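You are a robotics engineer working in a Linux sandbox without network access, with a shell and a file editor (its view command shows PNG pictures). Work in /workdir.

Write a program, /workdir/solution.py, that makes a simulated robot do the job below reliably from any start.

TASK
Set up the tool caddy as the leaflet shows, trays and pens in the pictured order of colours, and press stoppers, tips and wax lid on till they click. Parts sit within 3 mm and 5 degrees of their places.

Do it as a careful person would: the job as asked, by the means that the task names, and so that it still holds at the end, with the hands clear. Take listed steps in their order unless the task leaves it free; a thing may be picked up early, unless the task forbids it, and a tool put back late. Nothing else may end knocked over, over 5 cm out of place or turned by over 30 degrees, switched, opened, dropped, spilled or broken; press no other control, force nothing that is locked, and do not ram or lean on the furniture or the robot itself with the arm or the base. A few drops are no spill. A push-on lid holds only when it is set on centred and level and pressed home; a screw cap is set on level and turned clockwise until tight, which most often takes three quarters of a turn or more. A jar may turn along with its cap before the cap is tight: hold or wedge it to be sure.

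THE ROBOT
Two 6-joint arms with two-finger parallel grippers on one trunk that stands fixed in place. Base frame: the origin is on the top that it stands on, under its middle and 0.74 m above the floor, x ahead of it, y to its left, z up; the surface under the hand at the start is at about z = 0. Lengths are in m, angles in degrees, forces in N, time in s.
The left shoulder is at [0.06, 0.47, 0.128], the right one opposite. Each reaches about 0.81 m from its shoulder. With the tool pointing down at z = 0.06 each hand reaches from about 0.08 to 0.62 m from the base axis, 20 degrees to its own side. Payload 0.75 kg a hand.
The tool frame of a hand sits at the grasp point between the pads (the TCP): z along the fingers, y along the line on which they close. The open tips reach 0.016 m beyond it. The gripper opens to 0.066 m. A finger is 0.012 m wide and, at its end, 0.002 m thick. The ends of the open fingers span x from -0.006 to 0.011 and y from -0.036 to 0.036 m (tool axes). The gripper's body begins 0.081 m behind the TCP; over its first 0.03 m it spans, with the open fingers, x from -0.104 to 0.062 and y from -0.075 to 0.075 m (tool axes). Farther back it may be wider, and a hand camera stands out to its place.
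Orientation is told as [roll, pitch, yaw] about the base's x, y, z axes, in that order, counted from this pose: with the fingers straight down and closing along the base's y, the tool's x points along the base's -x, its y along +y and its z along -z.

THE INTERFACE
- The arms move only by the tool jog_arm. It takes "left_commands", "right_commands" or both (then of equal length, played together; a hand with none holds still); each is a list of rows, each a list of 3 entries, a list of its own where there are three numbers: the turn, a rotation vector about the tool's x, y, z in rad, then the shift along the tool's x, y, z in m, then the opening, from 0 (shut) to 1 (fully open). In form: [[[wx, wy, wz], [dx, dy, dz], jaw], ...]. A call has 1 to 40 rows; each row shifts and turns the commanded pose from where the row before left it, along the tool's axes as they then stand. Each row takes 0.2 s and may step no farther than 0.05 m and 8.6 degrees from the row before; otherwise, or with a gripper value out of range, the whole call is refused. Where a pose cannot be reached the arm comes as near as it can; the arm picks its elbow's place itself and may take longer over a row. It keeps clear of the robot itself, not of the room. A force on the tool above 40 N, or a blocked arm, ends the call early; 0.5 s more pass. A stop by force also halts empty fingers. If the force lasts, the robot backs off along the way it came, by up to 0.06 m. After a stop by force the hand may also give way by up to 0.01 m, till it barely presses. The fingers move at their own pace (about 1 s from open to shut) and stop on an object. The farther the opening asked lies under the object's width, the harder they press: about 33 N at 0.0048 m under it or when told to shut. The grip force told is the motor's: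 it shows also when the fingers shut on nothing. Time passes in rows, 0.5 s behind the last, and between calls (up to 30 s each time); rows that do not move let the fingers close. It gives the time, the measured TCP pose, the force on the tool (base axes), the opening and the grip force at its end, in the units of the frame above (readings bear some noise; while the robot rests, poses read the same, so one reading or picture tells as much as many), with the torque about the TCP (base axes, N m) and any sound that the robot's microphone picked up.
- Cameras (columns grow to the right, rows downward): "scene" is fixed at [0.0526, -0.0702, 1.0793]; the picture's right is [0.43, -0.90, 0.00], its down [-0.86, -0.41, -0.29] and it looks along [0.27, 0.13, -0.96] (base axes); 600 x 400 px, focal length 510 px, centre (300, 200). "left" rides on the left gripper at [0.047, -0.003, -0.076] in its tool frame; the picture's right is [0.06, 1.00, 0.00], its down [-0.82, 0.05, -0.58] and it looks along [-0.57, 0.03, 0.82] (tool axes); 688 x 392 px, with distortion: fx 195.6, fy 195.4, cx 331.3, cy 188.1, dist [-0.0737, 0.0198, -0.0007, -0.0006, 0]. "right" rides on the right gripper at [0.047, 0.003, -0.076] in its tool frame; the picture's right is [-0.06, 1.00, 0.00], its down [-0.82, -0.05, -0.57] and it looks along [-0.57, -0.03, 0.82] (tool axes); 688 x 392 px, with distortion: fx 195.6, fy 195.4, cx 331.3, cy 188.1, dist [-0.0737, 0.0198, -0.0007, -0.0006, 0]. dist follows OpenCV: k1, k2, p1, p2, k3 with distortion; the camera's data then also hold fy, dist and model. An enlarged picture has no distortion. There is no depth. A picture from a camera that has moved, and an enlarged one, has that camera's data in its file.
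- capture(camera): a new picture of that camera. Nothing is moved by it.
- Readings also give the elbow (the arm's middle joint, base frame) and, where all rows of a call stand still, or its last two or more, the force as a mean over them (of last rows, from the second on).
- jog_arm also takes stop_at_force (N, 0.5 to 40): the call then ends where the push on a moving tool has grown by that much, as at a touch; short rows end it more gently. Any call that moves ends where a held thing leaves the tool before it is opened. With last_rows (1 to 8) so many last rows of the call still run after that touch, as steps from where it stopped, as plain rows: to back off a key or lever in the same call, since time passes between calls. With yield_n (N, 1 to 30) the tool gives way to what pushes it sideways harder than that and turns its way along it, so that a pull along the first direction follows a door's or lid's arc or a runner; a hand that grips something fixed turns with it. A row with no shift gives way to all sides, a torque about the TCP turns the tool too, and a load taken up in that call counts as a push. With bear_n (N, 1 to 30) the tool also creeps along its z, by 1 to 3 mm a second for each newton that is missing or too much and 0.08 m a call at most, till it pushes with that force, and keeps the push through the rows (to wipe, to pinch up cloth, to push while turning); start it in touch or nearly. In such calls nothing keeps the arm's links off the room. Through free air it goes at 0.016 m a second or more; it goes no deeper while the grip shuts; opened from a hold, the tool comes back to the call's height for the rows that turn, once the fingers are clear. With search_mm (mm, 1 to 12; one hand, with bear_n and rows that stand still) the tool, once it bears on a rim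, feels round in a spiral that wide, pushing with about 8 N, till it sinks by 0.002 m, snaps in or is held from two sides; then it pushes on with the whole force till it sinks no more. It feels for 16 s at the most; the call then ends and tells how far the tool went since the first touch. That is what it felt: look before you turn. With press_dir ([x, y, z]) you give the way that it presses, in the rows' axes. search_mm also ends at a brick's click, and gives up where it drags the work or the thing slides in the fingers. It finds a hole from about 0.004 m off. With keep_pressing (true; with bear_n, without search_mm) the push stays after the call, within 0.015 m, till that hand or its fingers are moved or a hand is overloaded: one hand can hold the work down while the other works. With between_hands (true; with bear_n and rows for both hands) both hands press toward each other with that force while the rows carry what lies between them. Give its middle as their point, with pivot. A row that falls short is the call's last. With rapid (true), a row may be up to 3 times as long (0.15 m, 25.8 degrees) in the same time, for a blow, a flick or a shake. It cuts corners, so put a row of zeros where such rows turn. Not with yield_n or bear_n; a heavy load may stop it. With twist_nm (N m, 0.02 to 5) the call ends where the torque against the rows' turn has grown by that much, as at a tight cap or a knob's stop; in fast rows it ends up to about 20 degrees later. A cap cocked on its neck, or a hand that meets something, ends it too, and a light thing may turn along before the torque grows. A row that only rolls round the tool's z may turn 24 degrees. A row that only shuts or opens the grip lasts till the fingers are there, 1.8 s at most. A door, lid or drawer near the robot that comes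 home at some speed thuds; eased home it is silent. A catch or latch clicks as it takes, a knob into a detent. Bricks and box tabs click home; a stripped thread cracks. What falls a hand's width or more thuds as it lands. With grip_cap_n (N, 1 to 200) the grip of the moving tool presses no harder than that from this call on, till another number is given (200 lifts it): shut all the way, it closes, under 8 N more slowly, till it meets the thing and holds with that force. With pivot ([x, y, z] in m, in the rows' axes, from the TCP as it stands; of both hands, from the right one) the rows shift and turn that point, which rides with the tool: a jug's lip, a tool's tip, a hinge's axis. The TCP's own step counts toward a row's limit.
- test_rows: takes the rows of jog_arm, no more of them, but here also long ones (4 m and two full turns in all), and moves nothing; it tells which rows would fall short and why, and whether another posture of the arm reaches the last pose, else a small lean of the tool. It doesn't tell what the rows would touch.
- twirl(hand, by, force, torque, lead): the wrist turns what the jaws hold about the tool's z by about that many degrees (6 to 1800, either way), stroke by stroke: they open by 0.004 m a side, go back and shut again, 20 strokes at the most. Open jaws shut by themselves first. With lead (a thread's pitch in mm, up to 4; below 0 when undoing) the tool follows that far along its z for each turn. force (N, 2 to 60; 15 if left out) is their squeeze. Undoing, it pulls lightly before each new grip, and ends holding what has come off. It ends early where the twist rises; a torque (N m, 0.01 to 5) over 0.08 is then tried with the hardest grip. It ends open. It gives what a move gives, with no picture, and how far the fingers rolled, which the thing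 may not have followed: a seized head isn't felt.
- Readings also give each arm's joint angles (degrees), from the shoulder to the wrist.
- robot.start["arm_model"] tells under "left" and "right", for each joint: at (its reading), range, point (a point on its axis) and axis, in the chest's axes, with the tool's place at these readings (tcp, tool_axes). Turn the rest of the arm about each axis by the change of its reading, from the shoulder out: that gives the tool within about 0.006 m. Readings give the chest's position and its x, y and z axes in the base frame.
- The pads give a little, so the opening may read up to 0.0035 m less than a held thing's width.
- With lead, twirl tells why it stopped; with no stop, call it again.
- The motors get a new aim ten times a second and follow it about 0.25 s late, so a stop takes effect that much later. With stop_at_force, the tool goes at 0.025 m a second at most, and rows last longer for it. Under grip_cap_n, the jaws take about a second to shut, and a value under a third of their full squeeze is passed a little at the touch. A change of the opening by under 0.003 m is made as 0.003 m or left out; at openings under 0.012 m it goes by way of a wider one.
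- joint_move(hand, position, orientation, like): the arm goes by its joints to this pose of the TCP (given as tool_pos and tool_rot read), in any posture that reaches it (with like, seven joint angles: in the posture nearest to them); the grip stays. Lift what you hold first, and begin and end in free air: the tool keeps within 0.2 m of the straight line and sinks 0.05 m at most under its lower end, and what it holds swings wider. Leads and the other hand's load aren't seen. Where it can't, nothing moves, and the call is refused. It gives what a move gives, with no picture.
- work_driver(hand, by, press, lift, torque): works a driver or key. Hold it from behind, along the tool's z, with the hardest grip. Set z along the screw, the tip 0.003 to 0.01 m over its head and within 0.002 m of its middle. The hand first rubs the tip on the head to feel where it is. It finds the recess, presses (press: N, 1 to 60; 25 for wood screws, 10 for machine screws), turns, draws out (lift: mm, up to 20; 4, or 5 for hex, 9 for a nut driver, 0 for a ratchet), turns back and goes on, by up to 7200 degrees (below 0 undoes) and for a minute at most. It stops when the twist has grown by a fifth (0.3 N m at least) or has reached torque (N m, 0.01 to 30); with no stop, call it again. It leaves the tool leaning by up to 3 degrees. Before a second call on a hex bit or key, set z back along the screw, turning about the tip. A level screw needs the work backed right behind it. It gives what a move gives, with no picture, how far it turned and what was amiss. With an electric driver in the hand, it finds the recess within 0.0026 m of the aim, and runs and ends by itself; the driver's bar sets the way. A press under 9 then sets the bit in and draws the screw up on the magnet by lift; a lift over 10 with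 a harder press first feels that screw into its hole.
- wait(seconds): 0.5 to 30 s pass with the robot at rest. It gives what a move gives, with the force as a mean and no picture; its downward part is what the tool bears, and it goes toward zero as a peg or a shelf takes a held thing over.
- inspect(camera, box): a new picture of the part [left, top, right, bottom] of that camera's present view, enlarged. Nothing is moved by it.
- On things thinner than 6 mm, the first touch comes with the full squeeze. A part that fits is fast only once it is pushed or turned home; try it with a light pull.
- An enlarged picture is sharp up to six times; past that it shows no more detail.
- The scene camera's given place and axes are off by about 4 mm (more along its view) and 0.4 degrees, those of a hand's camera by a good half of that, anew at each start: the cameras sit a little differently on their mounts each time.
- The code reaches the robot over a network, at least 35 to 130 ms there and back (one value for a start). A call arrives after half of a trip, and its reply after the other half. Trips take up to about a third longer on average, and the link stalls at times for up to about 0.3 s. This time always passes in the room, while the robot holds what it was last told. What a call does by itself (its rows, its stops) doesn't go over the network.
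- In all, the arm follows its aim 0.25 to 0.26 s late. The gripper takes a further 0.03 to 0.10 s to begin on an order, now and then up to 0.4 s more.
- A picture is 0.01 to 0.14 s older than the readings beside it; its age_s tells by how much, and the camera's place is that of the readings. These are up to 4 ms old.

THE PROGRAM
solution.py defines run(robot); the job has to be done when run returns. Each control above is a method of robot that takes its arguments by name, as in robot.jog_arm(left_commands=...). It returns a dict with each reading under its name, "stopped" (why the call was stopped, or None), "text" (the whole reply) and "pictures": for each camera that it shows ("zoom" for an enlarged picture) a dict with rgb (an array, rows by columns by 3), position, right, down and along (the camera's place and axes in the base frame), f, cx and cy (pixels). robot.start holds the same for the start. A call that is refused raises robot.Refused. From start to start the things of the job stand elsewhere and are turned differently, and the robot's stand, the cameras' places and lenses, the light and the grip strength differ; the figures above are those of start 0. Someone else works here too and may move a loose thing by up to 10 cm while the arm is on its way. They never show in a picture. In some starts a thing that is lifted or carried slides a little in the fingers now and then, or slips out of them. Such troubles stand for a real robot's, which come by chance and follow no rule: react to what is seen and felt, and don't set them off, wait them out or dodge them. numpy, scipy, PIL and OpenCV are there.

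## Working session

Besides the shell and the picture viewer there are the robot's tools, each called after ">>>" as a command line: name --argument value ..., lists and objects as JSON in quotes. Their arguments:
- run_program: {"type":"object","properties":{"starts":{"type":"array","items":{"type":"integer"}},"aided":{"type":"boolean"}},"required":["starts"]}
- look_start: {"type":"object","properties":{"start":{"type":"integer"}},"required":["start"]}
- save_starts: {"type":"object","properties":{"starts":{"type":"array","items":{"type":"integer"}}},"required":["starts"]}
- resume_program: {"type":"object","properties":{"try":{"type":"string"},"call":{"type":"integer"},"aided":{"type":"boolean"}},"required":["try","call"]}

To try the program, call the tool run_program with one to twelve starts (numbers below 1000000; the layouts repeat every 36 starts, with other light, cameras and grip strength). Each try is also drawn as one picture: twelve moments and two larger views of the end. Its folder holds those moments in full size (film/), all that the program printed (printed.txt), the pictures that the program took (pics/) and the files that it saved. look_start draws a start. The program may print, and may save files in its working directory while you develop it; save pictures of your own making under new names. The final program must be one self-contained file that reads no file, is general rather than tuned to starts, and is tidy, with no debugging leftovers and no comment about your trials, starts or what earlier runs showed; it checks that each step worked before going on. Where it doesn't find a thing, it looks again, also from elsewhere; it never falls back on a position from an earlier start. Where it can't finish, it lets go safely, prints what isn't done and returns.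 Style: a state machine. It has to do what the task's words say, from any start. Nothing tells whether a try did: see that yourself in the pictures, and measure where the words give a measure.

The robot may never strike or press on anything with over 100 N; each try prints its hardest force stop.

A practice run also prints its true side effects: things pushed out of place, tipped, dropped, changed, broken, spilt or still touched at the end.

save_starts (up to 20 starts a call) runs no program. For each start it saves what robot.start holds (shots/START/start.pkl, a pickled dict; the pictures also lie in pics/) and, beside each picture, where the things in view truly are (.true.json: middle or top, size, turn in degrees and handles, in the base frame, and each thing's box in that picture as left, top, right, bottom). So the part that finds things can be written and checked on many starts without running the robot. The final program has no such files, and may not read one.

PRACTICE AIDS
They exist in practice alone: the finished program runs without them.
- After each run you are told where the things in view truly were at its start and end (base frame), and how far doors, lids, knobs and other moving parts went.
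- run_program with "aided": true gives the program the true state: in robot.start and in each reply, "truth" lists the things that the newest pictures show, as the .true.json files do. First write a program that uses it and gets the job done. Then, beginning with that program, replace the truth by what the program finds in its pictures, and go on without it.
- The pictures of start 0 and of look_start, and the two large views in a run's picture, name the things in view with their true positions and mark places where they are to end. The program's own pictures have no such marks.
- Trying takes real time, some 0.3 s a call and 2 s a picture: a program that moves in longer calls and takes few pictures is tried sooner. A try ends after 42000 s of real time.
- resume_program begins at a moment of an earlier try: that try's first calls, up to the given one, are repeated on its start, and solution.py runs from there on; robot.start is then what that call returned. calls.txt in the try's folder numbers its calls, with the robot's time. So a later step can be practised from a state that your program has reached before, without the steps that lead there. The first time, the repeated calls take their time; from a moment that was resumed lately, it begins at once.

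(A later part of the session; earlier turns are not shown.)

View /workdir/v/ends.png

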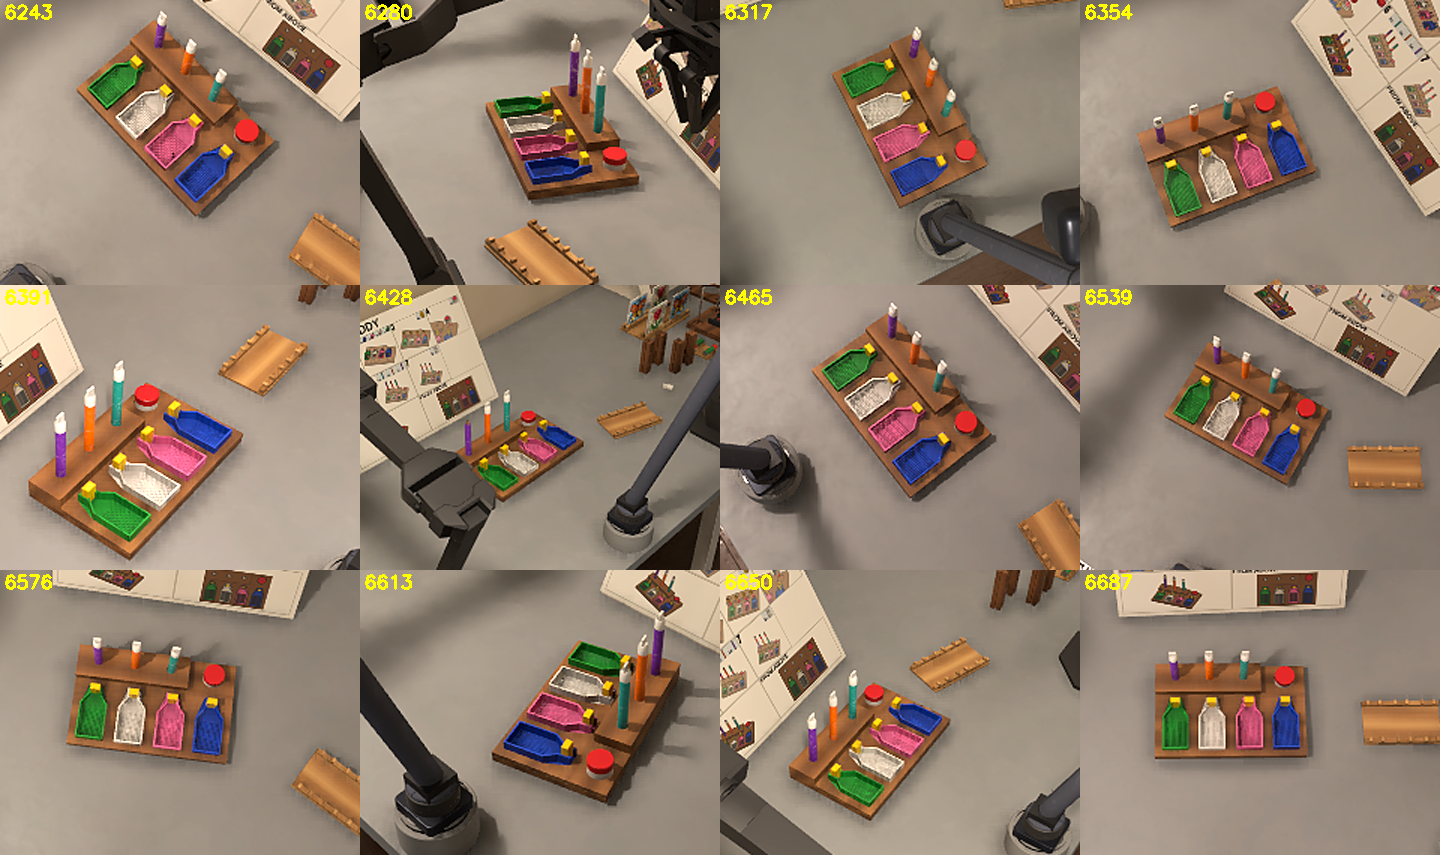

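```bash
cd /workdir && cat src/world.py src/plan.py
```

```text
from sight import *

# ------------------------------------------------------ the room and routes

FIRST_MARGIN, TRAVEL_MARGIN = 0.045, 0.018
CLUTTER_HEIGHT, NEAREST_WALL = 0.12, 0.65
MAP_LOW, MAP_HIGH, MAP_CELL = np.array([-0.1, -0.85]), np.array([0.85, 0.95]), 0.004


def block(T, low, high):
    """An obstacle: the pose of a box's middle and half its size."""
    return T @ pose(None, np.add(low, high) / 2), np.subtract(high, low) / 2


def block_corners(box):
    return apply(box[0], box_points(-box[1], box[1], 10.0))


def beam(a, b, radius):
    along = unit(b - a)
    side = unit(np.cross(along, [0.01, 0.02, 1]))
    return block(pose(np.c_[along, side, np.cross(along, side)], a), [-radius] * 3,
                 [np.linalg.norm(b - a) + radius, radius, radius])


def distances(P, boxes):
    """The distance from each point to the nearest box; inside one, it is below zero."""
    frames, halves = np.array([b[0] for b in boxes]), np.array([b[1] for b in boxes])
    beyond = np.abs((P - frames[:, None, :3, 3]) @ frames[:, :3, :3]) - halves[:, None]
    return (np.linalg.norm(np.maximum(beyond, 0), axis=2) + np.minimum(beyond.max(2), 0)).min(0)


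HAND_BODY = np.vstack([box_points(low, high, 0.02) for low, high in HAND_BOXES])


def hand_points(opening):
    """Points over the hand in its own frame, and the room that each one needs."""
    heights = np.array([15.3, 9, 2, -8, -20, -32, -45, -62]) * MM
    fingers = np.stack([finger_corners(opening, side, heights).reshape(2, -1, 3) for side in (-1, 1)], 1)
    fingers = np.vstack([(fingers[0] + s * (fingers[1] - fingers[0])).reshape(-1, 3) for s in (0, 1 / 3, 2 / 3, 1)])
    need = np.r_[0.0008 + 0.07 * (FINGER_END[2] - fingers[:, 2]), np.full(len(HAND_BODY), 0.008)]
    return np.vstack([fingers, HAND_BODY]), need


class World:
    """What is known of the table, and routes for the arms that keep clear of it."""

    def __init__(self, arms):
        self.arms, self.things = arms, []
        self.caddy = self.leaflet = self.clutter = None
        self.middle, self.wall = 0.0, NEAREST_WALL
        self.pen_rest = {}
        self.margin = FIRST_MARGIN
        self.random = np.random.default_rng(0)
        self.hands, self.open_hand = {}, hand_points(FULL_OPENING)[0][::3]

    def other(self, arm):
        return self.arms[arm is self.arms[0]]

    def fixtures(self):
        """The robot's mast and feet, and the leaflet."""
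        star = [rz(turn * RAD) for turn in (0, 45, 90, 135)]
        boxes = [block(pose(R), [-0.051, -0.021, 0], [0.051, 0.021, 0.033]) for R in star]
        boxes += [block(np.eye(4), [-0.034, -0.034, 0], [0.034, 0.034, 0.095]),
                  block(np.eye(4), [-0.022, -0.022, 0], [0.022, 0.022, 1.2])]
        for arm in self.arms:
            foot = arm.chain.shoulder * [1, 1, 0]
            boxes += [block(pose(R, foot), [-0.1, -0.042, 0], [0.1, 0.042, 0.015]) for R in star]
            boxes.append(block(pose(None, foot), [-0.06, -0.06, 0], [0.06, 0.06, 0.17]))
        if self.leaflet is not None:
            boxes.append(block(self.leaflet, [-0.216, -0.006, -0.17], [0.216, 0.303, 0.006]))
        return boxes

    def surroundings(self):
        """The wall, and the room that other kits' leaflets take on either side."""
        sheets = [pose(SHEET_LEAN, [self.wall - before, self.middle + side, 0])
                  for before, side in ((0.23, -0.9), (0.38, 0.97))]
        return ([block(np.eye(4), [self.wall - 0.005, -2, 0], [self.wall + 0.5, 2, 2])]
                + [block(T, [-0.3, -0.006, -0.17], [0.3, 0.303, 0.03]) for T in sheets])

    def in_area(self, point):
        """Whether a point lies in this job's part of the table."""
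        return -0.05 < point[0] < self.wall and abs(point[1] - self.middle) < 0.63

    def arm_blocks(self, arm, q):
        """The boxes round an arm in a posture."""
        _, points, tool = arm.chain.frames(q)
        return ([beam(points[1], points[2], 0.05), beam(points[2], points[3], 0.045),
                 block(tool, [-0.03, -0.06, -0.08], [0.03, 0.06, 0.016])] + [block(tool, *b) for b in HAND_BOXES])

    def caddy_blocks(self):
        if self.caddy is None:
            return []
        return [block(self.caddy, [-0.132, -0.083, 0], [0.132, 0.083, 0.018]),
                block(self.caddy, [-0.132, 0.03, 0], [0.054, 0.083, 0.034])]

    def obstacles(self, arm, skip=()):
        """The boxes that an arm has to keep clear of once the other one is parked."""
        boxes = self.fixtures() + self.surroundings() + self.caddy_blocks() + sum(self.pen_rest.values(), [])
        boxes += self.arm_blocks(self.other(arm), self.other(arm).parking)
        return boxes + [t.block(t.T) for t in self.things if t.T is not None and t not in skip and t is not arm.thing]

    def free(self, P, boxes):
        """The distance from each point to the table, the boxes and whatever else stands about."""
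        low, high = P.min(0) - 0.1, P.max(0) + 0.1
        spans = [(T[:3, 3], np.abs(T[:3, :3]) @ half) for T, half in boxes]
        near = [box for box, (at, span) in zip(boxes, spans) if (at + span > low).all() and (at - span < high).all()]
        room = np.minimum(P[:, 2], distances(P, near) if near else 0.1)
        if self.clutter is None:
            return room
        beside = sample(self.clutter, (P[:, :2] - MAP_LOW) / MAP_CELL)
        return np.minimum(room, np.hypot(beside, np.maximum(P[:, 2] - CLUTTER_HEIGHT, 0)))

    def room(self, arm, q, boxes, opening, load=None, care=1.0):
        """How much more room than care times its need the arm has at q; load is the points of what it holds."""
        key = round(opening, 3)
        if key not in self.hands:
            self.hands[key] = hand_points(key)
        P, need = self.hands[key]
        _, joints, T = arm.chain.frames(q + arm.zeros)
        forearm = apply(arm.stand, joints[3] + np.linspace(0, 0.8, 8)[:, None] * (joints[2] - joints[3]))
        if load is not None:
            P, need = np.vstack([P, load]), np.r_[need, np.full(len(load), 0.002)]
        P, need = np.vstack([apply(arm.stand @ T, P), forearm]), np.r_[care * need, np.full(len(forearm), 0.05)]
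        return float(min((self.free(P, boxes) - need).min(), self.barred(apply(T, self.open_hand))))

    def barred(self, P):
        """How far these points of a hand stay outside the domes that the robot keeps clear round its feet and mast."""
        domes = np.array([[*arm.chain.shoulder[:2], 0.08, 0.121] for arm in self.arms] + [[0, 0, 0.1, 0.06]])
        d = P - domes[:, None, :3]
        d[..., 2] = np.maximum(d[..., 2], 0)
        return (np.linalg.norm(d, axis=2).min(1) - domes[:, 3]).min()

    def route(self, arm, goal, opening, boxes):
        """Joint readings that take the arm to the goal with room to spare, or None."""
        load = apply(arm.hold, arm.thing.kind.skin) if arm.thing else None
        room = lambda q: self.room(arm, q, boxes, opening, load)

        def way_out(q):
            T, best = arm.tool(q), (room(q), [q])
            for way in (Z, unit(Z - T[:3, 2]), -T[:3, 2], unit(Z + unit((arm.chain.shoulder - T[:3, 3]) * [1, 1, 0]))):
                path, least = [q], min(room(q), 0) - 0.002
                while best[0] < self.margin and len(path) < 16:
                    step = arm.solve(shifted(T, way * 0.012 * len(path)), 0)
                    if step is None or np.abs(step - path[-1]).max() > 0.4 or room(step) < least:
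                        break
                    path = path + [step]
                    best = max(best, (room(step) - 0.0002 * len(path), path), key=lambda b: b[0])
            return best

        (first, up), (last, down) = way_out(arm.q), way_out(goal)
        margin = min(self.margin, first, last) - 0.003

        def clear(a, b):
            count = int(np.abs(b - a) @ [0.6, 0.6, 0.45, 0.2, 0.25, 0.12] / 0.025) + 2
            return all(room(a + (b - a) * k / count) >= margin for k in self.random.permutation(np.arange(1, count)))

        a, b = up[-1], down[-1]
        for vias in self.detours(arm, a, b):
            stops = [a] + vias + [b]
            if all(room(q) >= margin for q in vias) and all(clear(p, q) for p, q in zip(stops, stops[1:])):
                corners = [q for via in vias for q in (via, via)]
                return up[1:] + [a] * (len(up) > 1) + corners + [b] * (len(down) > 1) + down[::-1]
        return None

    def reach(self, arm, goal, opening=None):
        """Takes an arm to a posture, after the other one has been parked; tells whether there was a way."""
        path = None if goal is None else self.route(arm, goal, max(arm.width, opening or 0), self.obstacles(arm))
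        if path is not None:
            self.park(self.other(arm))
            arm.follow(path + [goal], opening)
        return path is not None

    def travel(self, arm, tool, opening=None):
        """Takes an arm to a pose of its tool."""
        if not self.reach(arm, arm.solve(tool, 0), opening):
            trace("no way", arm.name, arm.q / RAD, tool[:3, 3] * 1000, arm.solve(tool, 0) is not None)
            raise Setback("there is no free way")

    def lowest(self, arm):
        """The tool's pose straight below its present one at which the part in the hand is about to touch."""
        boxes, load, tool = self.obstacles(arm), apply(arm.hold, arm.thing.kind.skin), arm.tool()
        while True:
            q = arm.solve(shifted(tool, -0.002 * Z), 0)
            if q is None or self.room(arm, q, boxes, arm.width, load) <= -0.002:
                return tool
            tool = shifted(tool, -0.002 * Z)

    def park(self, arm):
        if np.abs(arm.q - arm.parking).max() > 5 * RAD:
            other = self.other(arm)
            path = self.route(arm, arm.parking, arm.width, self.obstacles(arm) + self.arm_blocks(other, other.q))
            if path is None:
                raise Setback(f"the {arm.name} arm can't get clear")
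            arm.follow(path + [arm.parking])

    def detours(self, arm, a, b):
        """Lists of stops between two postures, the shortest first."""
        yield []
        raised = lambda q, by: arm.solve(shifted(arm.tool(q), by))
        options = []
        for height in (0.03, 0.06, 0.1, 0.15, 0.22):
            for back in (0, 0.07, 0.14):
                by = np.array([-back, 0, height])
                options += [[raised(a + (b - a) * s, by)] for s in (0.5, 0.25, 0.75)]
                options += [[raised(a, by)], [raised(b, by)], [raised(a, by), raised(b, by)]]
        for _ in range(150):
            stops = a + (b - a) * np.sort(self.random.random((2, 1)), 0)
            stops += self.random.normal([0, -0.3, 0, 0, 0, 0], 0.35, (2, 6))
            options.append([arm.solve(arm.tool(q)) for q in stops])
        length = lambda vias: np.linalg.norm(np.diff([a] + vias + [b], axis=0) * [3, 3, 3, 1, 1, 1], axis=1).sum()
        hubs = [arm.parking] + [arm.solve(pose(TOOL_DOWN, [0.3, arm.chain.shoulder[1] * s, 0.3])) for s in (0.6, 0.2)]
        for hub in (hub for hub in hubs if hub is not None):
            options += [[hub], [np.r_[hub[:3], a[3:]], np.r_[hub[:3], b[3:]]]]
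        yield from sorted((vias for vias in options if all(q is not None for q in vias)), key=length)

    def in_sight(self, eye, point, boxes):
        """Whether no box stands between the eye and the point."""
        steps = np.linspace(0.012, 0.4, 50)
        line = point + steps[steps < np.linalg.norm(eye - point), None] * unit(eye - point)
        return distances(line, boxes).min() > 0.001

    def vantages(self, arm, target, distance, tilts, skip=(), lowest=0.0):
        """Postures from which the camera sees a target, with the direction from the target to the camera."""
        boxes, found = self.obstacles(arm), []
        screens = self.obstacles(arm, skip)
        for tilt in tilts:
            for bearing in range(0, 360, 30) if tilt else [0]:
                way = rz(bearing * RAD) @ ry(tilt * RAD) @ Z
                eye = target + distance * way
                if self.in_sight(eye, target, screens):
                    poses = [arm.aimed(eye, target, rz(roll * RAD) @ X) for roll in range(10, 360, 30)]
                    found += [(arm.solve(T), way) for T in poses if T[2, 3] > lowest]
        found = [(q, way) for q, way in found if q is not None]
        return found, lambda q: self.room(arm, q, boxes, FULL_OPENING) > self.margin + 0.003

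    def screen(self, view, skip=(), caddy=True):
        """The pixels of a view that the robot, the leaflet, the caddy and the known parts cover."""
        boxes = self.fixtures() + (self.caddy_blocks() if caddy else [])
        boxes += self.arm_blocks(self.other(view.arm), self.other(view.arm).parking)
        _, joints, _ = view.arm.chain.frames(view.q)
        bodies = [block_corners(b) for b in boxes + [beam(joints[1], joints[2], 0.045)]]
        bodies += [apply(t.T, t.kind.hull) for t in self.things if t.T is not None and t not in skip]
        return cover(view, bodies, 2) | finger_mask(view)

    def put(self, thing, T):
        """Notes where a part lies, and the piece of the rest under a pen that lies on it."""
        thing.T = T
        if thing.kind is PEN and abs(T[2, 2]) < 0.1 and abs(T[2, 3] - PEN_REST_FLOOR - 0.007) < 0.003:
            foot = pose(rz(heading(T[:3, 2])), T[:3, 3] * [1, 1, 0])
            self.pen_rest[thing] = [block(foot, [x0, -0.03, 0], [x1, 0.03, z]) for x0, x1, z in PEN_REST]
        if self.clutter is not None:
            self.unclutter(thing)

    def put_caddy(self, T):
        """Notes where the caddy stands, with what is seated on it."""
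        for thing in self.things:
            if thing.seated:
                thing.T = T @ inv(self.caddy) @ thing.T
        self.caddy = T

    def postpone(self, thing):
        """Lets the other parts of its kind go first."""
        kinds = [t.kind for t in self.things]
        self.things.sort(key=lambda t: (kinds.index(t.kind), t is thing))

    def place_of(self, thing):
        """The pose that a part is to have."""
        host = thing.host
        return (self.caddy if not host else host.T if host.seated else self.place_of(host)) @ thing.seat

    def bodies(self, skip=()):
        """The shapes and poses of the caddy and what is seated on it."""
        return [(CADDY.shape, self.caddy)] + [(t.kind.shape, t.T) for t in self.things if t.seated and t not in skip]

    def assembly(self):
        """The same in the caddy's own frame."""
        return [(shape, inv(self.caddy) @ T) for shape, T in self.bodies()]

    def map_clutter(self, views, caddies):
        """Notes where coloured things stand that aren't the job's; the caddy may have had any of these poses."""
        shape = tuple(((MAP_HIGH - MAP_LOW) / MAP_CELL).astype(int)[::-1])
        own = [block_corners(b) for b in sum(self.pen_rest.values(), [])] + [apply(T, CADDY.corners) for T in caddies]
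        masks = [cv2.dilate(self.screen(v) | cover(v, own), np.ones((19, 19), np.uint8)) for v in views]
        image, seen = flatten(views, pose(None, np.r_[MAP_LOW, 0]), shape, MAP_CELL, masks)
        _, saturation, value = hsv(image)
        there = (seen & (saturation > 0.33) & (value > 0.2)).astype(np.uint8)
        there = cv2.morphologyEx(there, cv2.MORPH_OPEN, np.ones((3, 3), np.uint8))
        self.clutter = cv2.distanceTransform(1 - there, cv2.DIST_L2, 5) * MAP_CELL

    def unclutter(self, thing):
        """Forgets a patch of clutter that has turned out to be this part."""
        there = (self.clutter == 0).astype(np.uint8)
        count, labels = cv2.connectedComponents(there)
        for cells in (np.argwhere(labels == k) for k in range(1, count)):
            away = distances(level(MAP_LOW + cells[:, ::-1] * MAP_CELL, thing.middle[2]), [thing.block(thing.T)])
            if away.min() < 0.005 and away.max() < 0.05:
                there[tuple(cells.T)] = 0
        self.clutter = cv2.distanceTransform(1 - there, cv2.DIST_L2, 5) * MAP_CELL
from world import *

# -------------------------------------------------------- choosing a grasp

HOVER = 0.035
SPARES = (0.016, 0.009)
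LET_GO = 0.007
MEASURED_GAIN = 0.0017
LEAST_DOWN = -0.45


class Grasp:
    """An arm's hold on a part: the tool's pose in the part's frame, and how the open hand comes to it."""

    def __init__(self, arm, G, width, cost=0.0, measured=False):
        self.arm, self.G, self.width, self.cost, self.measured = arm, G, width, cost, measured
        self.spare = self.way = None


def grasps(kind, T, arms, grips=()):
    """The ways to take hold of a part that rests at T, closing on a level line."""
    R, foot = T[:3, :3], apply(T, kind.hull)[:, 2].min()
    upright = abs(R[2, 2]) > 0.7
    for axis, point, width, cost in grips or kind.grips:
        if axis is not None:
            lines = [R @ axis, -R @ axis]
        elif upright:
            lines = [R @ rz(a * RAD) @ X for a in range(0, 360, 20)]
        else:
            lines = [unit(np.cross(R[:, 2], Z)), unit(np.cross(Z, R[:, 2]))]
        for y in (y for y in lines if abs(y[2]) < 0.4):
            for tilt in np.arange(-45, 46, 15) if len(lines) > 2 else np.arange(-60, 61, 7.5):
                z = rot(y * tilt * RAD) @ unit(y * y[2] - Z)
                x = np.cross(y, z)
                end = apply(T, point) + 0.0015 * z
                end += Z * max(0, foot + kind.lowest - end[2] + 0.005 * abs(x[2]))
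                G = inv(T) @ pose(np.c_[x, y, z], end) @ pose(None, -FINGER_END)
                yield from (Grasp(arm, G, width, cost) for arm in arms)


def entry(kind, seat, G):
    """The poses by which a part that is held at G goes into its seat.

    What has no chamfer dips in with one edge first, slides up to the pocket's wall and is then levelled.
    """
    if kind not in (TRAY, POT):
        return [shifted(seat, h * seat[:3, 2]) for h in (kind.sink + 0.002, kind.sink - 0.002, 0.003)]
    ahead = Y if kind is TRAY else unit(np.cross(G[:3, 1], Z))
    ahead = -ahead if kind is POT and ahead @ G[:3, 2] < 0 else ahead
    edge, axis = ahead * kind.half[1], np.cross(Z, ahead)
    steps = ([(8, -4, 8.5), (8, -4, 2.5), (7, 0, 1.5), (3.5, 0.6, 0.5), (0, 0.3, 0)] if kind is TRAY else
             [(15, -4, 8.5), (15, -4, 3.5), (13, -0.3, 2.5), (0, 0, 0.5)])
    return [seat @ pose(rot(axis * tilt * RAD), edge + (on * ahead + up * Z) * MM) @ pose(None, -edge)
            for tilt, on, up in steps]


def strain(arm, tool):
    """The cost of working at a tool pose; infinite out of reach."""
    q = arm.solve(tool) if tool[2, 2] < LEAST_DOWN else None
    if q is None:
        return math.inf
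    near_limit = np.array([55 * RAD - q[2], 30 * RAD - q[4], 15 * RAD - arm.chain.margin(q), abs(q[3]) - 100 * RAD])
    return math.acos(min(1, -tool[2, 2])) ** 2 + 5 * (np.maximum(near_limit, 0) ** 2).sum()


def cheapest(options, count=None):
    """The options (cost first) that are possible at all, cheapest first."""
    return sorted((o for o in options if o[0] < math.inf), key=lambda o: o[0])[:count]


class Planner:
    """Picks the arm, the grasp and where the part goes next: its seat, or a better spot on the table."""

    NOTHING = (math.inf, None, None)

    def __init__(self, world, thing):
        self.world, self.thing, self.kind = world, thing, thing.kind
        self.seat = world.place_of(thing)
        self.before = [t for t in world.things[:world.things.index(thing)] if t.open]
        self.now = {arm: world.obstacles(arm, [thing]) for arm in world.arms}
        placed = [t.block(world.place_of(t)) for t in self.before]
        self.later = {arm: world.obstacles(arm, [thing] + self.before) + placed for arm in world.arms}

    def clear(self, grasp, poses, spare, boxes, least=0.0, care=1.0):
        """Whether the hand can go through the poses of the part with its fingers that much apart.

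        A measured hold needs no allowance for how the grasp may turn out.
        """
        arm = grasp.arm
        reserve, least = (RESERVE / 4, least - MEASURED_GAIN) if grasp.measured else (RESERVE, least)
        path = [arm.solve(T @ grasp.G, reserve) for T in poses]
        return (all(q is not None for q in path) and np.abs(np.diff(path, axis=0)).max() < 0.5
                and all(self.world.room(arm, q, boxes[arm], grasp.width + spare, care=care) >= least for q in path))

    def approach(self, grasp, T, spare, boxes, care=1.0):
        """The step from the part at T to where the hand sets out for it: upward, else along the fingers."""
        for way in (HOVER * Z, -HOVER * (T @ grasp.G)[:3, 2], HOVER / 2 * Z):
            if self.clear(grasp, [shifted(T, way * s) for s in (0, 0.5, 1)], spare, boxes, care=care):
                return way
        return None

    def enters(self, grasp, T):
        """Whether the hand can take the part into its seat at T, let go and leave."""
        poses, rise = entry(self.kind, T, grasp.G), self.kind.sink + 0.03
        return (self.clear(grasp, [shifted(T, Z * h) for h in (0, rise / 2, rise)], LET_GO, self.later)
                and self.clear(grasp, [shifted(poses[0], 0.01 * Z)] + poses, 0.0, self.later, -0.001))

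    def reachable(self, grips=()):
        T = self.thing.T
        like = lambda g, arm, R: g.arm is arm and np.trace(R.T @ (T @ g.G)[:3, :3]) > 1 + 2 * math.cos(20 * RAD)
        return cheapest((g.cost + strain(g.arm, T @ g.G) + 0.6 * sum(like(g, *f) for f in self.thing.tried), g)
                        for g in grasps(self.kind, T, self.world.arms, grips))

    def walled_in(self):
        """Whether the parts that go on the caddy before this one will leave hardly any room to take it."""
        roomy = (g for _, g in self.reachable()
                 if self.approach(g, self.thing.T, SPARES[0] + 0.006, self.later, care=1.7) is not None)
        return len(list(itertools.islice(roomy, 3))) < 3

    def picks(self, grips=()):
        """The grasps that work on the part where it lies, cheapest first; tight ones only if there are no others."""
        found = []
        for care in (1.0, 0.6, 0.3):
            for cost, grasp in () if found else self.reachable(grips):
                for k, grasp.spare in enumerate(SPARES):
                    grasp.way = self.approach(grasp, self.thing.T, grasp.spare, self.now, care)
                    if grasp.way is not None:
                        found.append((cost + 0.3 * k + 0.2 * (grasp.way[2] < HOVER), grasp))
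                        break
        return cheapest(found)

    def seatings(self, grasp):
        """The part's poses in its seat that this grasp can reach, cheapest first, each with its cost.

        A camera that hangs below the fingers can hardly tell how far off a nib stands.
        """
        if abs(grasp.G[2, 1]) > 0.5:
            return []
        low = max(0, -grasp.G[2, 0])
        poor_view = 0.4 * low + 7 * max(0, low - 0.5) * (self.kind is TIP)
        return cheapest((strain(grasp.arm, T @ grasp.G) + poor_view, T) for T in self.kind.alike(self.seat))

    def seating(self, grasp):
        return next((o for o in self.seatings(grasp) if self.enters(grasp, o[1])), None)

    def direct(self, picks):
        """The cheapest grasp that takes the part to its seat: cost, grasp and the part's pose there."""
        best = self.NOTHING
        for cost, grasp in picks:
            if cost > best[0]:
                break
            options = self.seatings(grasp)
            found = options and cost + options[0][0] < best[0] and self.seating(grasp)
            if found and cost + found[0] < best[0]:
                best = cost + found[0], grasp, found[1]
        return best

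    def spots(self, R, count):
        """Poses on free parts of the table, turned at random about the upright."""
        world = self.world
        places = level(world.random.uniform([0.12, -0.4], [0.52, 0.45], (8 * count, 2)), 0) + world.middle * Y
        boxes = sum(self.now.values(), [])
        room = np.minimum(distances(places, boxes), sample(world.clutter, (places[:, :2] - MAP_LOW) / MAP_CELL))
        places = places[room > np.linalg.norm(self.kind.half) + 0.025][:count]
        return [self.kind.resting(rz(world.random.uniform(0, 2 * math.pi)) @ R, p) for p in places]

    def ways_up(self, picks):
        """The orientations in which the part can be put down: as it is, or tipped about a closing line."""
        found, lying = [], self.kind.levelled(self.thing.T[:3, :3])
        for (_, grasp), angle in itertools.product(picks, (0, -90, 90, -30, 30, -60, 60)):
            R = TOOL_DOWN @ grasp.G[:3, :3].T if grasp.measured else lying
            turned = R @ rot(grasp.G[:3, 1] * angle * RAD)
            if len(found) < 5 and all(turned[2] @ other[2] < 0.7 for other in found) and self.kind.stands(turned):
                found.append(self.kind.levelled(turned))
        return sorted(found, key=lambda R: R[2] @ lying[2] < 0.7)

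    def over_table(self, picks, R):
        """Those of the picks with which the hand stays over the table when the part rests in orientation R."""
        T = self.kind.resting(R, np.zeros(2))

        def room(grasp):
            P, need = hand_points(grasp.width + LET_GO)
            return (apply(T @ grasp.G, P)[:, 2] - need).min() + MEASURED_GAIN * grasp.measured

        return [(cost, g) for cost, g in picks if (T @ g.G)[2, 2] < LEAST_DOWN and room(g) >= 0]

    def by_table(self, picks, R):
        """The cheapest move to a spot where the part rests in orientation R and from which it can go to its seat."""
        picks = self.over_table(picks, R)
        finals = [(self.seating(g), g) for g in grasps(self.kind, pose(R), self.world.arms)]
        finals = cheapest(((found[0] + g.cost, g) for found, g in finals if found), 40)
        options = []
        for T in self.spots(R, 300) if picks and finals else ():
            firsts, seconds = (cheapest(((cost + strain(g.arm, T @ g.G), g) for cost, g in leg), 3)
                               for leg in (picks[:40], finals))
            far = np.linalg.norm(T[:3, 3] - self.thing.T[:3, 3]) + np.linalg.norm(T[:3, 3] - self.seat[:3, 3])
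            options += [(a + b + 0.5 * far + 0.7, first, second, T) for a, first in firsts for b, second in seconds]
        for cost, first, second, T in cheapest(options, 600):
            if (self.approach(first, T, LET_GO, self.now) is not None
                    and self.approach(second, T, SPARES[0] + 0.014, self.later) is not None):
                return cost, first, T
        return self.NOTHING

    def nearer(self, picks, ways_up):
        """A move to an easy spot before the arm that leaves the part no less upright."""
        options = []
        for R in ways_up:
            for T, (cost, grasp) in itertools.product(self.spots(R, 60), self.over_table(picks, R)[:30]):
                easy = grasp.arm.chain.shoulder * [0, 0.5, 0] + [0.27, 0, 0]
                cost += strain(grasp.arm, T @ grasp.G) + 3 * np.linalg.norm(T[:3, 3] - easy) + 3 * max(0, -R[2, 2])
                options.append((cost, grasp, T))
        return next((o for o in cheapest(options, 300) if self.approach(o[1], o[2], LET_GO, self.now) is not None),
                    self.NOTHING)

    def choose(self, picks, may_seat=True):
        """The grasp, the part's next pose, and whether that is its seat."""
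        best = direct = self.direct(picks) if may_seat and not self.before else self.NOTHING
        ways_up = self.ways_up(picks)
        for R in ways_up:
            if best[0] > (2.2 if R is ways_up[0] else 10):
                best = min(best, self.by_table(picks, R), key=lambda o: o[0])
        if best[1] is None:
            best = self.nearer(picks, ways_up)
        if best[1] is None:
            raise Setback("no grasp takes it to its place")
        return best[1], best[2], best is direct
```

```bash
cd /workdir && cat src/job.py
```

```text
from look import *

# ------------------------------------------------------------------ the job

MOST_SETBACKS, MOST_TRIES, MOST_TAMPS = 8, 3, 3
PUSHES = (5, 10, 15, 20, 25)
HARD_PUSHES = PUSHES + (29, 33, 37)
OVER_SEAT = 0.025


class Job:
    """The state machine: each state does one step, checks it, and gives the next state."""

    def __init__(self, robot):
        self.arms = [Arm(robot, "left"), Arm(robot, "right")]
        self.world = World(self.arms)
        self.lookout = Lookout(self.world)
        self.views = self.thing = self.grasp = self.target = None
        self.to_seat, self.seat_error = False, np.eye(4)
        self.tries = self.clicks = self.setbacks = self.reviews = 0

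    @property
    def arm(self):
        return self.grasp.arm

    def clicked(self):
        """Whether the part has clicked since it was picked up; it may do so only as the fingers let go."""
        return self.thing.kind.catch > 0 and sum(arm.clicks for arm in self.arms) > self.clicks

    # Getting ready

    def start(self):
        for arm in self.arms:
            arm.reset(arm.parking)
        return self.survey

    def survey(self):
        self.views = self.lookout.sweep()
        self.world.caddy = self.lookout.rough_caddies(self.views)[0]
        self.world.middle = self.world.caddy[1, 3]
        return self.calibrate

    def calibrate(self):
        for arm in self.arms[::-1]:
            self.lookout.calibrate(arm, (0.36, 0.42), 0.29, 4)
        if not self.lookout.calibrated(2):
            raise Setback("the caddy can't be made out")
        self.lookout.find_leaflet(self.views)
        self.world.margin = TRAVEL_MARGIN
        for arm in self.arms:
            self.lookout.calibrate(arm, (0.22, 0.3), 0.12, 4)
        if not self.lookout.calibrated(5):
            raise Setback("the caddy can't be made out")
        self.lookout.find_leaflet(self.views)
        trace("zeros", *[a.zeros / RAD for a in self.arms], "caddy", self.world.caddy[:2, 3] * 1000)
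        return self.read_leaflet

    def read_leaflet(self):
        tray_colours, pen_colours = self.lookout.read_orders()
        trays = [Thing(TRAY, colour, seat) for colour, seat in zip(tray_colours, TRAY_SEATS)]
        pens = [Thing(PEN, colour, seat) for colour, seat in zip(pen_colours, PEN_SEATS)]
        pot = Thing(POT, "wax", POT_SEAT)
        self.world.things = (trays + [Thing(STOPPER, "yellow", STOPPER_SEAT, tray) for tray in trays]
                             + [pot, Thing(LID, "red", LID_SEAT, pot)]
                             + pens + [Thing(TIP, "white", TIP_SEAT, pen) for pen in pens])
        self.lookout.find_parts(self.views, SURE_MERIT)
        caddies = self.lookout.rough_caddies(self.views)
        while self.lookout.sweeps < 3 and any(t.T is None for t in self.world.things):
            views = self.lookout.sweep()
            self.lookout.find_parts(views, SURE_MERIT)
            self.views += views
        self.lookout.find_parts(self.views)
        self.world.map_clutter(self.views, caddies)
        self.views = None
        return self.choose

    # Taking a part

    def choose(self):
        """Takes the parts in the leaflet's order; one that the pens would wall in is moved aside before them."""
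        for thing in self.world.things:
            thing.given_up |= bool(thing.host and thing.host.given_up)
        left = [t for t in self.world.things if t.open]
        self.thing = left[0] if left else None
        if not left:
            self.reviews += 1
            return self.review if self.reviews < 4 else self.finish
        if self.thing.kind in (PEN, TIP):
            unmoved = (t for t in left[1:] if t.T is not None and not t.moves)
            self.thing = next((t for t in unmoved if Planner(self.world, t).walled_in()), self.thing)
        return self.locate

    def locate(self):
        return self.plan if self.thing.T is not None and self.lookout.examine(self.thing) else self.search

    def search(self):
        self.lookout.find_caddy()
        self.lookout.find_parts(self.lookout.sweep())
        raise Setback("it was not where it was thought to be")

    def plan(self):
        planner = Planner(self.world, self.thing)
        self.grasp, self.target, self.to_seat = planner.choose(planner.picks())
        self.thing.tried.append((self.arm, (self.thing.T @ self.grasp.G)[:3, :3]))
        trace("plan", self.arm.name, self.to_seat, self.grasp.width * 1000, (self.thing.T @ self.grasp.G)[2, :3], (self.target @ self.grasp.G)[2, :3])
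        return self.pick

    def take(self):
        """Closes the hand on the part."""
        thing, grasp, arm = self.thing, self.grasp, self.arm
        self.world.travel(arm, shifted(thing.T @ grasp.G, grasp.way), grasp.width + grasp.spare)
        fit = self.lookout.lying(arm, thing)
        if fit.score < GOOD_FIT or gap(fit.T, thing.T)[0] > 0.006:
            raise Setback("it has moved")
        roll = offset_of(thing.T, fit.T)[5] * (thing.kind is TIP)
        tool = fit.T @ pose(rz(-roll)) @ grasp.G
        thing.T = fit.T
        arm.move(shifted(tool, 0.012 * unit(grasp.way)))
        arm.settle(tool, FINGER_END, 0.0009)
        arm.grip(max(0.0, grasp.width - 0.012))
        trace("width", arm.width * 1000, arm.reply[arm.name + "_grip_force"])
        if not self.gripping():
            raise Setback("the fingers didn't close on it")
        aside = apply(inv(arm.tool()) @ tool, FINGER_END)[1]
        arm.thing, arm.hold = thing, shifted(inv(arm.tool()) @ thing.T, -aside * Y)
        return tool

    def present_grasp(self):
        return Grasp(self.arm, inv(self.arm.hold), self.grasp.width, measured=True)

    def gripping(self):
        return -0.005 < self.arm.width - self.grasp.width < 0.002

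    def pick(self):
        self.clicks = sum(arm.clicks for arm in self.arms)
        self.arm.move(shifted(self.take(), self.grasp.way))
        self.tries = self.thing.tamps = 0
        if not self.lookout.held(self.arm, doubt=0.001):
            raise Setback("it doesn't sit in the hand as it should")
        return self.carry if self.to_seat else self.set_down

    def set_down(self):
        arm, thing = self.arm, self.thing
        planner = Planner(self.world, thing)
        way = planner.approach(self.grasp, self.target, LET_GO, planner.now)
        self.world.travel(arm, shifted(self.target, HOVER * Z if way is None else way) @ inv(arm.hold))
        self.lookout.held(arm)
        tool = self.target @ inv(arm.hold)
        arm.settle(shifted(tool, 0.004 * Z), FINGER_END, 0.0015)
        arm.move(tool, free=False)
        self.let_go(HOVER * Z if way is None else way)
        thing.T = thing.kind.resting(thing.kind.levelled(thing.T[:3, :3]), thing.middle)
        thing.moves, thing.tried = thing.moves + 1, []
        if thing.moves > 4:
            raise Setback("moving it doesn't bring it nearer to its place")
        return self.review if self.tries >= MOST_TRIES else self.choose

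    def let_go(self, way):
        arm = self.arm
        self.thing.T = arm.tool() @ arm.hold
        arm.grip(self.grasp.width + LET_GO)
        arm.thing = None
        arm.move(shifted(arm.tool(), way))

    # Putting it in its place

    def aim(self):
        """The part's pose in its seat, in the turn that is nearest to the planned one."""
        self.target = self.thing.kind.nearest(self.world.place_of(self.thing) @ self.seat_error, self.target)
        return self.target

    def over_seat(self):
        return shifted(self.aim(), (self.thing.kind.sink + OVER_SEAT) * Z) @ inv(self.arm.hold)

    def carry(self):
        self.seat_error = np.eye(4)
        self.world.travel(self.arm, self.over_seat())
        return self.align

    def align(self):
        """Measures the hold and the seat from just above it."""
        arm, thing, world, lookout = self.arm, self.thing, self.world, self.lookout
        if not lookout.held(arm):
            raise Setback("it doesn't sit in the hand as it should")
        turned = gap(arm.tool(), self.over_seat())[1] > 6 * RAD
        if turned or not Planner(world, thing).enters(self.present_grasp(), self.aim()):
            return self.replan
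        seen = lookout.caddy_in(arm.look(apply(world.caddy, CADDY.corners)), 0.003)
        view = arm.look(apply(self.aim(), level(circle(0.045, count=8), thing.kind.sink)))
        if not lookout.caddy_in(view, 0.001) and not seen:
            before = world.caddy
            lookout.find_caddy()
            self.tries += 1
            if gap(before, world.caddy)[0] > 0.003 or self.tries < 2:
                return self.replan
            raise Setback("its seat can't be seen")
        if thing.host:
            self.seat_error = inv(world.place_of(thing)) @ lookout.host_in(view, thing.host) @ thing.seat
        return self.insert

    def miss(self):
        """Where the held part's foot is against its seat, in the seat's axes."""
        miss = offset_of(self.target, self.arm.tool() @ self.arm.hold)
        trace("miss", miss[:3] * 1000, miss[3:] / RAD, "force", self.arm.force)
        return miss

    def insert(self):
        arm, kind = self.arm, self.thing.kind
        self.target = shifted(self.aim(), 0.0008 * (self.tries > 1) * unit(np.r_[self.world.random.normal(size=2), 0]))
        first, *rest = [T @ inv(arm.hold) for T in entry(kind, self.target, inv(arm.hold))]
        arm.move(shifted(first, 0.004 * Z))
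        arm.settle(first, arm.hold[:3, 3], kind.slack)
        for tool in rest:
            arm.move(tool, step=0.003, free=False)
            trace_call(self.miss())
        return self.press

    def push(self, force):
        """Pushes the held part on along its seat's axis; gives how far it still has to go."""
        axis = self.target[:3, 2]
        self.arm.bear(shifted(self.target, (self.miss()[2] - 0.0015) * axis) @ inv(self.arm.hold),
                      self.arm.hold[:3, 3], -force * axis)
        return self.miss()[2]

    def drive_home(self, forces):
        """Pushes harder and harder till the part clicks or the fingers slide; false if it stands on the seat's rim."""
        arm, thing, kind = self.arm, self.thing, self.thing.kind
        entered = True
        for force in forces:
            if self.clicked():
                break
            left = self.push(force)
            entered = thing.seated or left < kind.sink - min(force, 15) * 0.0001
            if force >= 10 and (not entered or left < kind.catch - 0.0032 or np.linalg.norm(arm.force) > 33):
                break
        arm.ease()
        return entered

    def lodged(self):
        """Whether a part that hasn't clicked is seen so far in its seat that it stays there by itself."""
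        seen, miss = self.lookout.held(self.arm), self.miss()
        return (seen and -0.004 < miss[2] < min(self.thing.kind.sink - 0.0005, 0.011)
                and np.linalg.norm(miss[:2]) < 0.007 and np.linalg.norm(miss[3:5]) < 20 * RAD)

    def press(self):
        kind = self.thing.kind
        if kind.catch:
            entered = self.drive_home(PUSHES)
            stays = self.clicked() or entered and self.lodged()
        else:
            stays = self.push(4) < (0.006 if kind is PEN else 0.003)
            self.arm.ease()
        if not stays:
            return self.withdraw
        self.let_go((kind.sink + 0.03) * Z)
        return self.check

    def withdraw(self):
        """Lifts the part for a new try; a tip, which may stick on its nib, too little to draw the pen out."""
        arm, kind = self.arm, self.thing.kind
        left = self.miss()[2]
        self.lookout.held(arm)
        heights = max(left, self.miss()[2]), kind.sink + (0.008 if kind is TIP else OVER_SEAT)
        if np.linalg.norm(self.miss()[3:5]) < 20 * RAD:
            arm.move(*(shifted(self.target, height * Z) @ inv(arm.hold) for height in heights))
        else:
            arm.move(shifted(arm.tool(), (kind.sink + OVER_SEAT - left) * Z))
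        self.tries += 1
        if self.tries > MOST_TRIES:
            raise Setback("it doesn't go home")
        return self.align

    def tamp(self):
        """Presses a part that is lodged in its seat home with the fingers' ends, which can't slide on it."""
        thing = self.thing
        thing.tamps += 1
        picks = Planner(self.world, thing).picks(thing.kind.tamps)
        self.take_again(g for down in (-0.96, -0.85) for _, g in picks if g.G[2, 2] < down)
        self.arm.hold = shifted(self.arm.hold, -TAMP_GAP * Z)
        self.target = thing.kind.nearest(self.world.place_of(thing), thing.T)
        self.drive_home(HARD_PUSHES)
        self.let_go(self.grasp.way)
        return self.check

    def take_again(self, options):
        """Closes the hand on a part in its seat with the first of these grasps."""
        self.grasp = next(options, None)
        if self.grasp is None:
            raise Setback("no hand can get at it in its seat")
        self.take()

    def check(self):
        """Looks at a part that was let go in its seat; one that sits amiss is set in anew."""
        thing, kind, world = self.thing, self.thing.kind, self.world
        thing.clicked = self.clicked()
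        proud, seat = kind.catch * thing.loose, world.place_of(thing)
        if kind.catch:
            thing.T = seat @ pose(rz(heading((inv(seat) @ thing.T)[:3, 0])), proud * Z)
        fit = self.lookout.in_place(thing)
        seat = world.place_of(thing)
        miss = offset_of(kind.nearest(seat, fit.T), fit.T)
        thing.T, thing.seated = fit.T, False
        if fit.score < GOOD_FIT:
            thing.clicked = False
            raise Setback("it is not in its seat")
        amiss = miss[2] > (0.008 if kind is PEN else 0.0035 + proud / 2) or np.linalg.norm(miss[3:5]) > 5 * RAD
        if amiss and not thing.clicked and (kind is not TIP or thing.tamps >= MOST_TAMPS):
            thing.setbacks += 1
            return self.plan if thing.setbacks < MOST_SETBACKS else self.recover
        thing.seated = True
        aside = np.clip((inv(seat) @ fit.T)[:2, 3], -0.0005, 0.0005)
        thing.T = seat @ pose(rz(miss[5] if kind is TIP else 0), np.r_[aside, proud])
        if thing.loose and thing.tamps < MOST_TAMPS:
            return self.tamp
        return self.check_blade if kind is TIP else self.choose

    def check_blade(self):
        thing = self.thing
        thing.T = thing.T @ pose(rz(self.lookout.blade(thing)))
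        thing.askew = offset_of(thing.kind.nearest(self.world.place_of(thing), thing.T), thing.T)[5]
        trace("askew", thing.askew / RAD)
        return self.turn if abs(thing.askew) > 2.2 * RAD and thing.turns < 4 else self.choose

    def turn(self):
        """Takes a seated tip again and turns it, with its pen, till its blade lies as the leaflet shows."""
        thing = self.thing
        thing.turns += 1
        self.take_again(g for _, g in Planner(self.world, thing).picks() if abs(g.G[2, 1]) < 0.5)
        self.arm.move(self.arm.tool() @ self.arm.hold @ pose(rz(-thing.askew)) @ inv(self.arm.hold), rows=5, free=False)
        self.let_go(self.grasp.way)
        return self.check

    def review(self):
        """Looks over the whole caddy; what isn't in its place is done again, and once also what was given up."""
        for thing in (t for t in self.world.things if t.given_up and self.reviews == 1):
            thing.given_up, thing.setbacks, thing.moves = False, MOST_SETBACKS - 4, 0
        for thing in self.lookout.doubtful():
            if self.lookout.in_place(thing).score < GOOD_FIT:
                thing.seated = thing.clicked = False
        return self.choose if any(t.open for t in self.world.things) else self.finish

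    # After a setback

    def replan(self):
        """Finds a new way for the part that the hand holds: to its seat, or after many tries to the table."""
        arm, thing = self.arm, self.thing
        may_seat = self.lookout.held(arm) and self.tries < MOST_TRIES and thing.open
        thing.T = arm.tool() @ arm.hold
        planner = Planner(self.world, thing)
        self.grasp, self.target, self.to_seat = planner.choose([(0.0, self.present_grasp())], may_seat)
        return self.carry if self.to_seat else self.set_down

    def recover(self):
        """Frees the arms, and goes on with what the hand holds or by looking again."""
        thing, world = self.thing, self.world
        for arm in self.arms:
            if arm.thing and (thing.seated or self.clicked()):
                return self.release
            if arm.thing and not self.gripping():
                thing.T = thing.kind.resting(thing.kind.rests[0][0], apply(arm.tool(), FINGER_END))
                arm.thing = None
            if not arm.thing and arm.width < 0.05 and arm.astray | (arm.reply[arm.name + "_grip_force"] > 5):
                arm.aim = arm.q.copy() if arm.astray else arm.aim
                arm.grip(arm.width + 0.012)
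                arm.astray = True
            if arm.astray:
                arm.regain()
        if thing is None:
            return self.finish if self.setbacks > 3 else self.review if world.things else self.start
        self.tries += 1
        thing.given_up = thing.setbacks >= MOST_SETBACKS and not thing.seated
        if self.grasp and self.arm.thing:
            return self.replan if self.tries <= MOST_TRIES + 2 else self.lay_down
        if thing.open and thing.setbacks > 2:
            world.postpone(thing)
        return self.check if thing.seated else self.choose

    def release(self):
        """Lets go of a part that is in its seat, though the move was cut short."""
        arm = self.arm
        if arm.astray:
            arm.aim, arm.push, arm.astray = arm.q.copy(), 0.0, False
            arm.move(self.aim() @ inv(arm.hold), step=0.003)
        self.let_go((self.thing.kind.sink + 0.03) * Z)
        arm.reset(arm.q)
        return self.check

    def setback(self, why):
        """Counts a setback against the part in hand, or against the job as a whole."""
        counted = self.thing or self
        counted.setbacks += 1
        print(f"{self.thing.name if self.thing else 'job'}: {why}")
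        if counted.setbacks < MOST_SETBACKS + 3:
            return self.recover
        return self.abandon if counted.setbacks < MOST_SETBACKS + 6 and self.thing else None

    def lay_down(self):
        """Takes the part over bare table just as the hand holds it, lowers it and lets go."""
        arm, thing, world = self.arm, self.thing, self.world
        thing.T = arm.tool() @ arm.hold
        steps = [(T[:3, 3] - thing.middle) * [1, 1, 0] for T in Planner(world, thing).spots(UPRIGHT, 30)]
        for step in sorted(steps, key=np.linalg.norm):
            if world.reach(arm, arm.solve(shifted(arm.tool(), step))):
                break
        arm.move(world.lowest(arm))
        self.let_go(HOVER * Z)
        R = thing.T[:3, :3]
        thing.T = thing.kind.resting(R if R[2, 2] > 0.995 else thing.kind.levelled(R), thing.middle)
        return self.choose

    def abandon(self):
        """Gives the part up."""
        self.thing.given_up = True
        for arm in self.arms:
            if arm.astray:
                arm.regain()
        return self.lay_down if self.grasp and self.arm.thing else self.choose

    def finish(self):
        self.thing = None
        for arm in self.arms:
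            self.world.park(arm)
        return None

    def report(self):
        left = [t.name for t in self.world.things if not t.seated or t.loose or abs(t.askew) > 5 * RAD]
        if not self.world.things:
            print("Nothing is done.")
        else:
            print("Not done: " + ", ".join(left) if left else "The caddy is set up.")


def run(robot):
    job = Job(robot)
    state = job.start
    while state:
        try:
            state = state()
        except Exception as why:
            state = job.setback(why)
    job.report()
```

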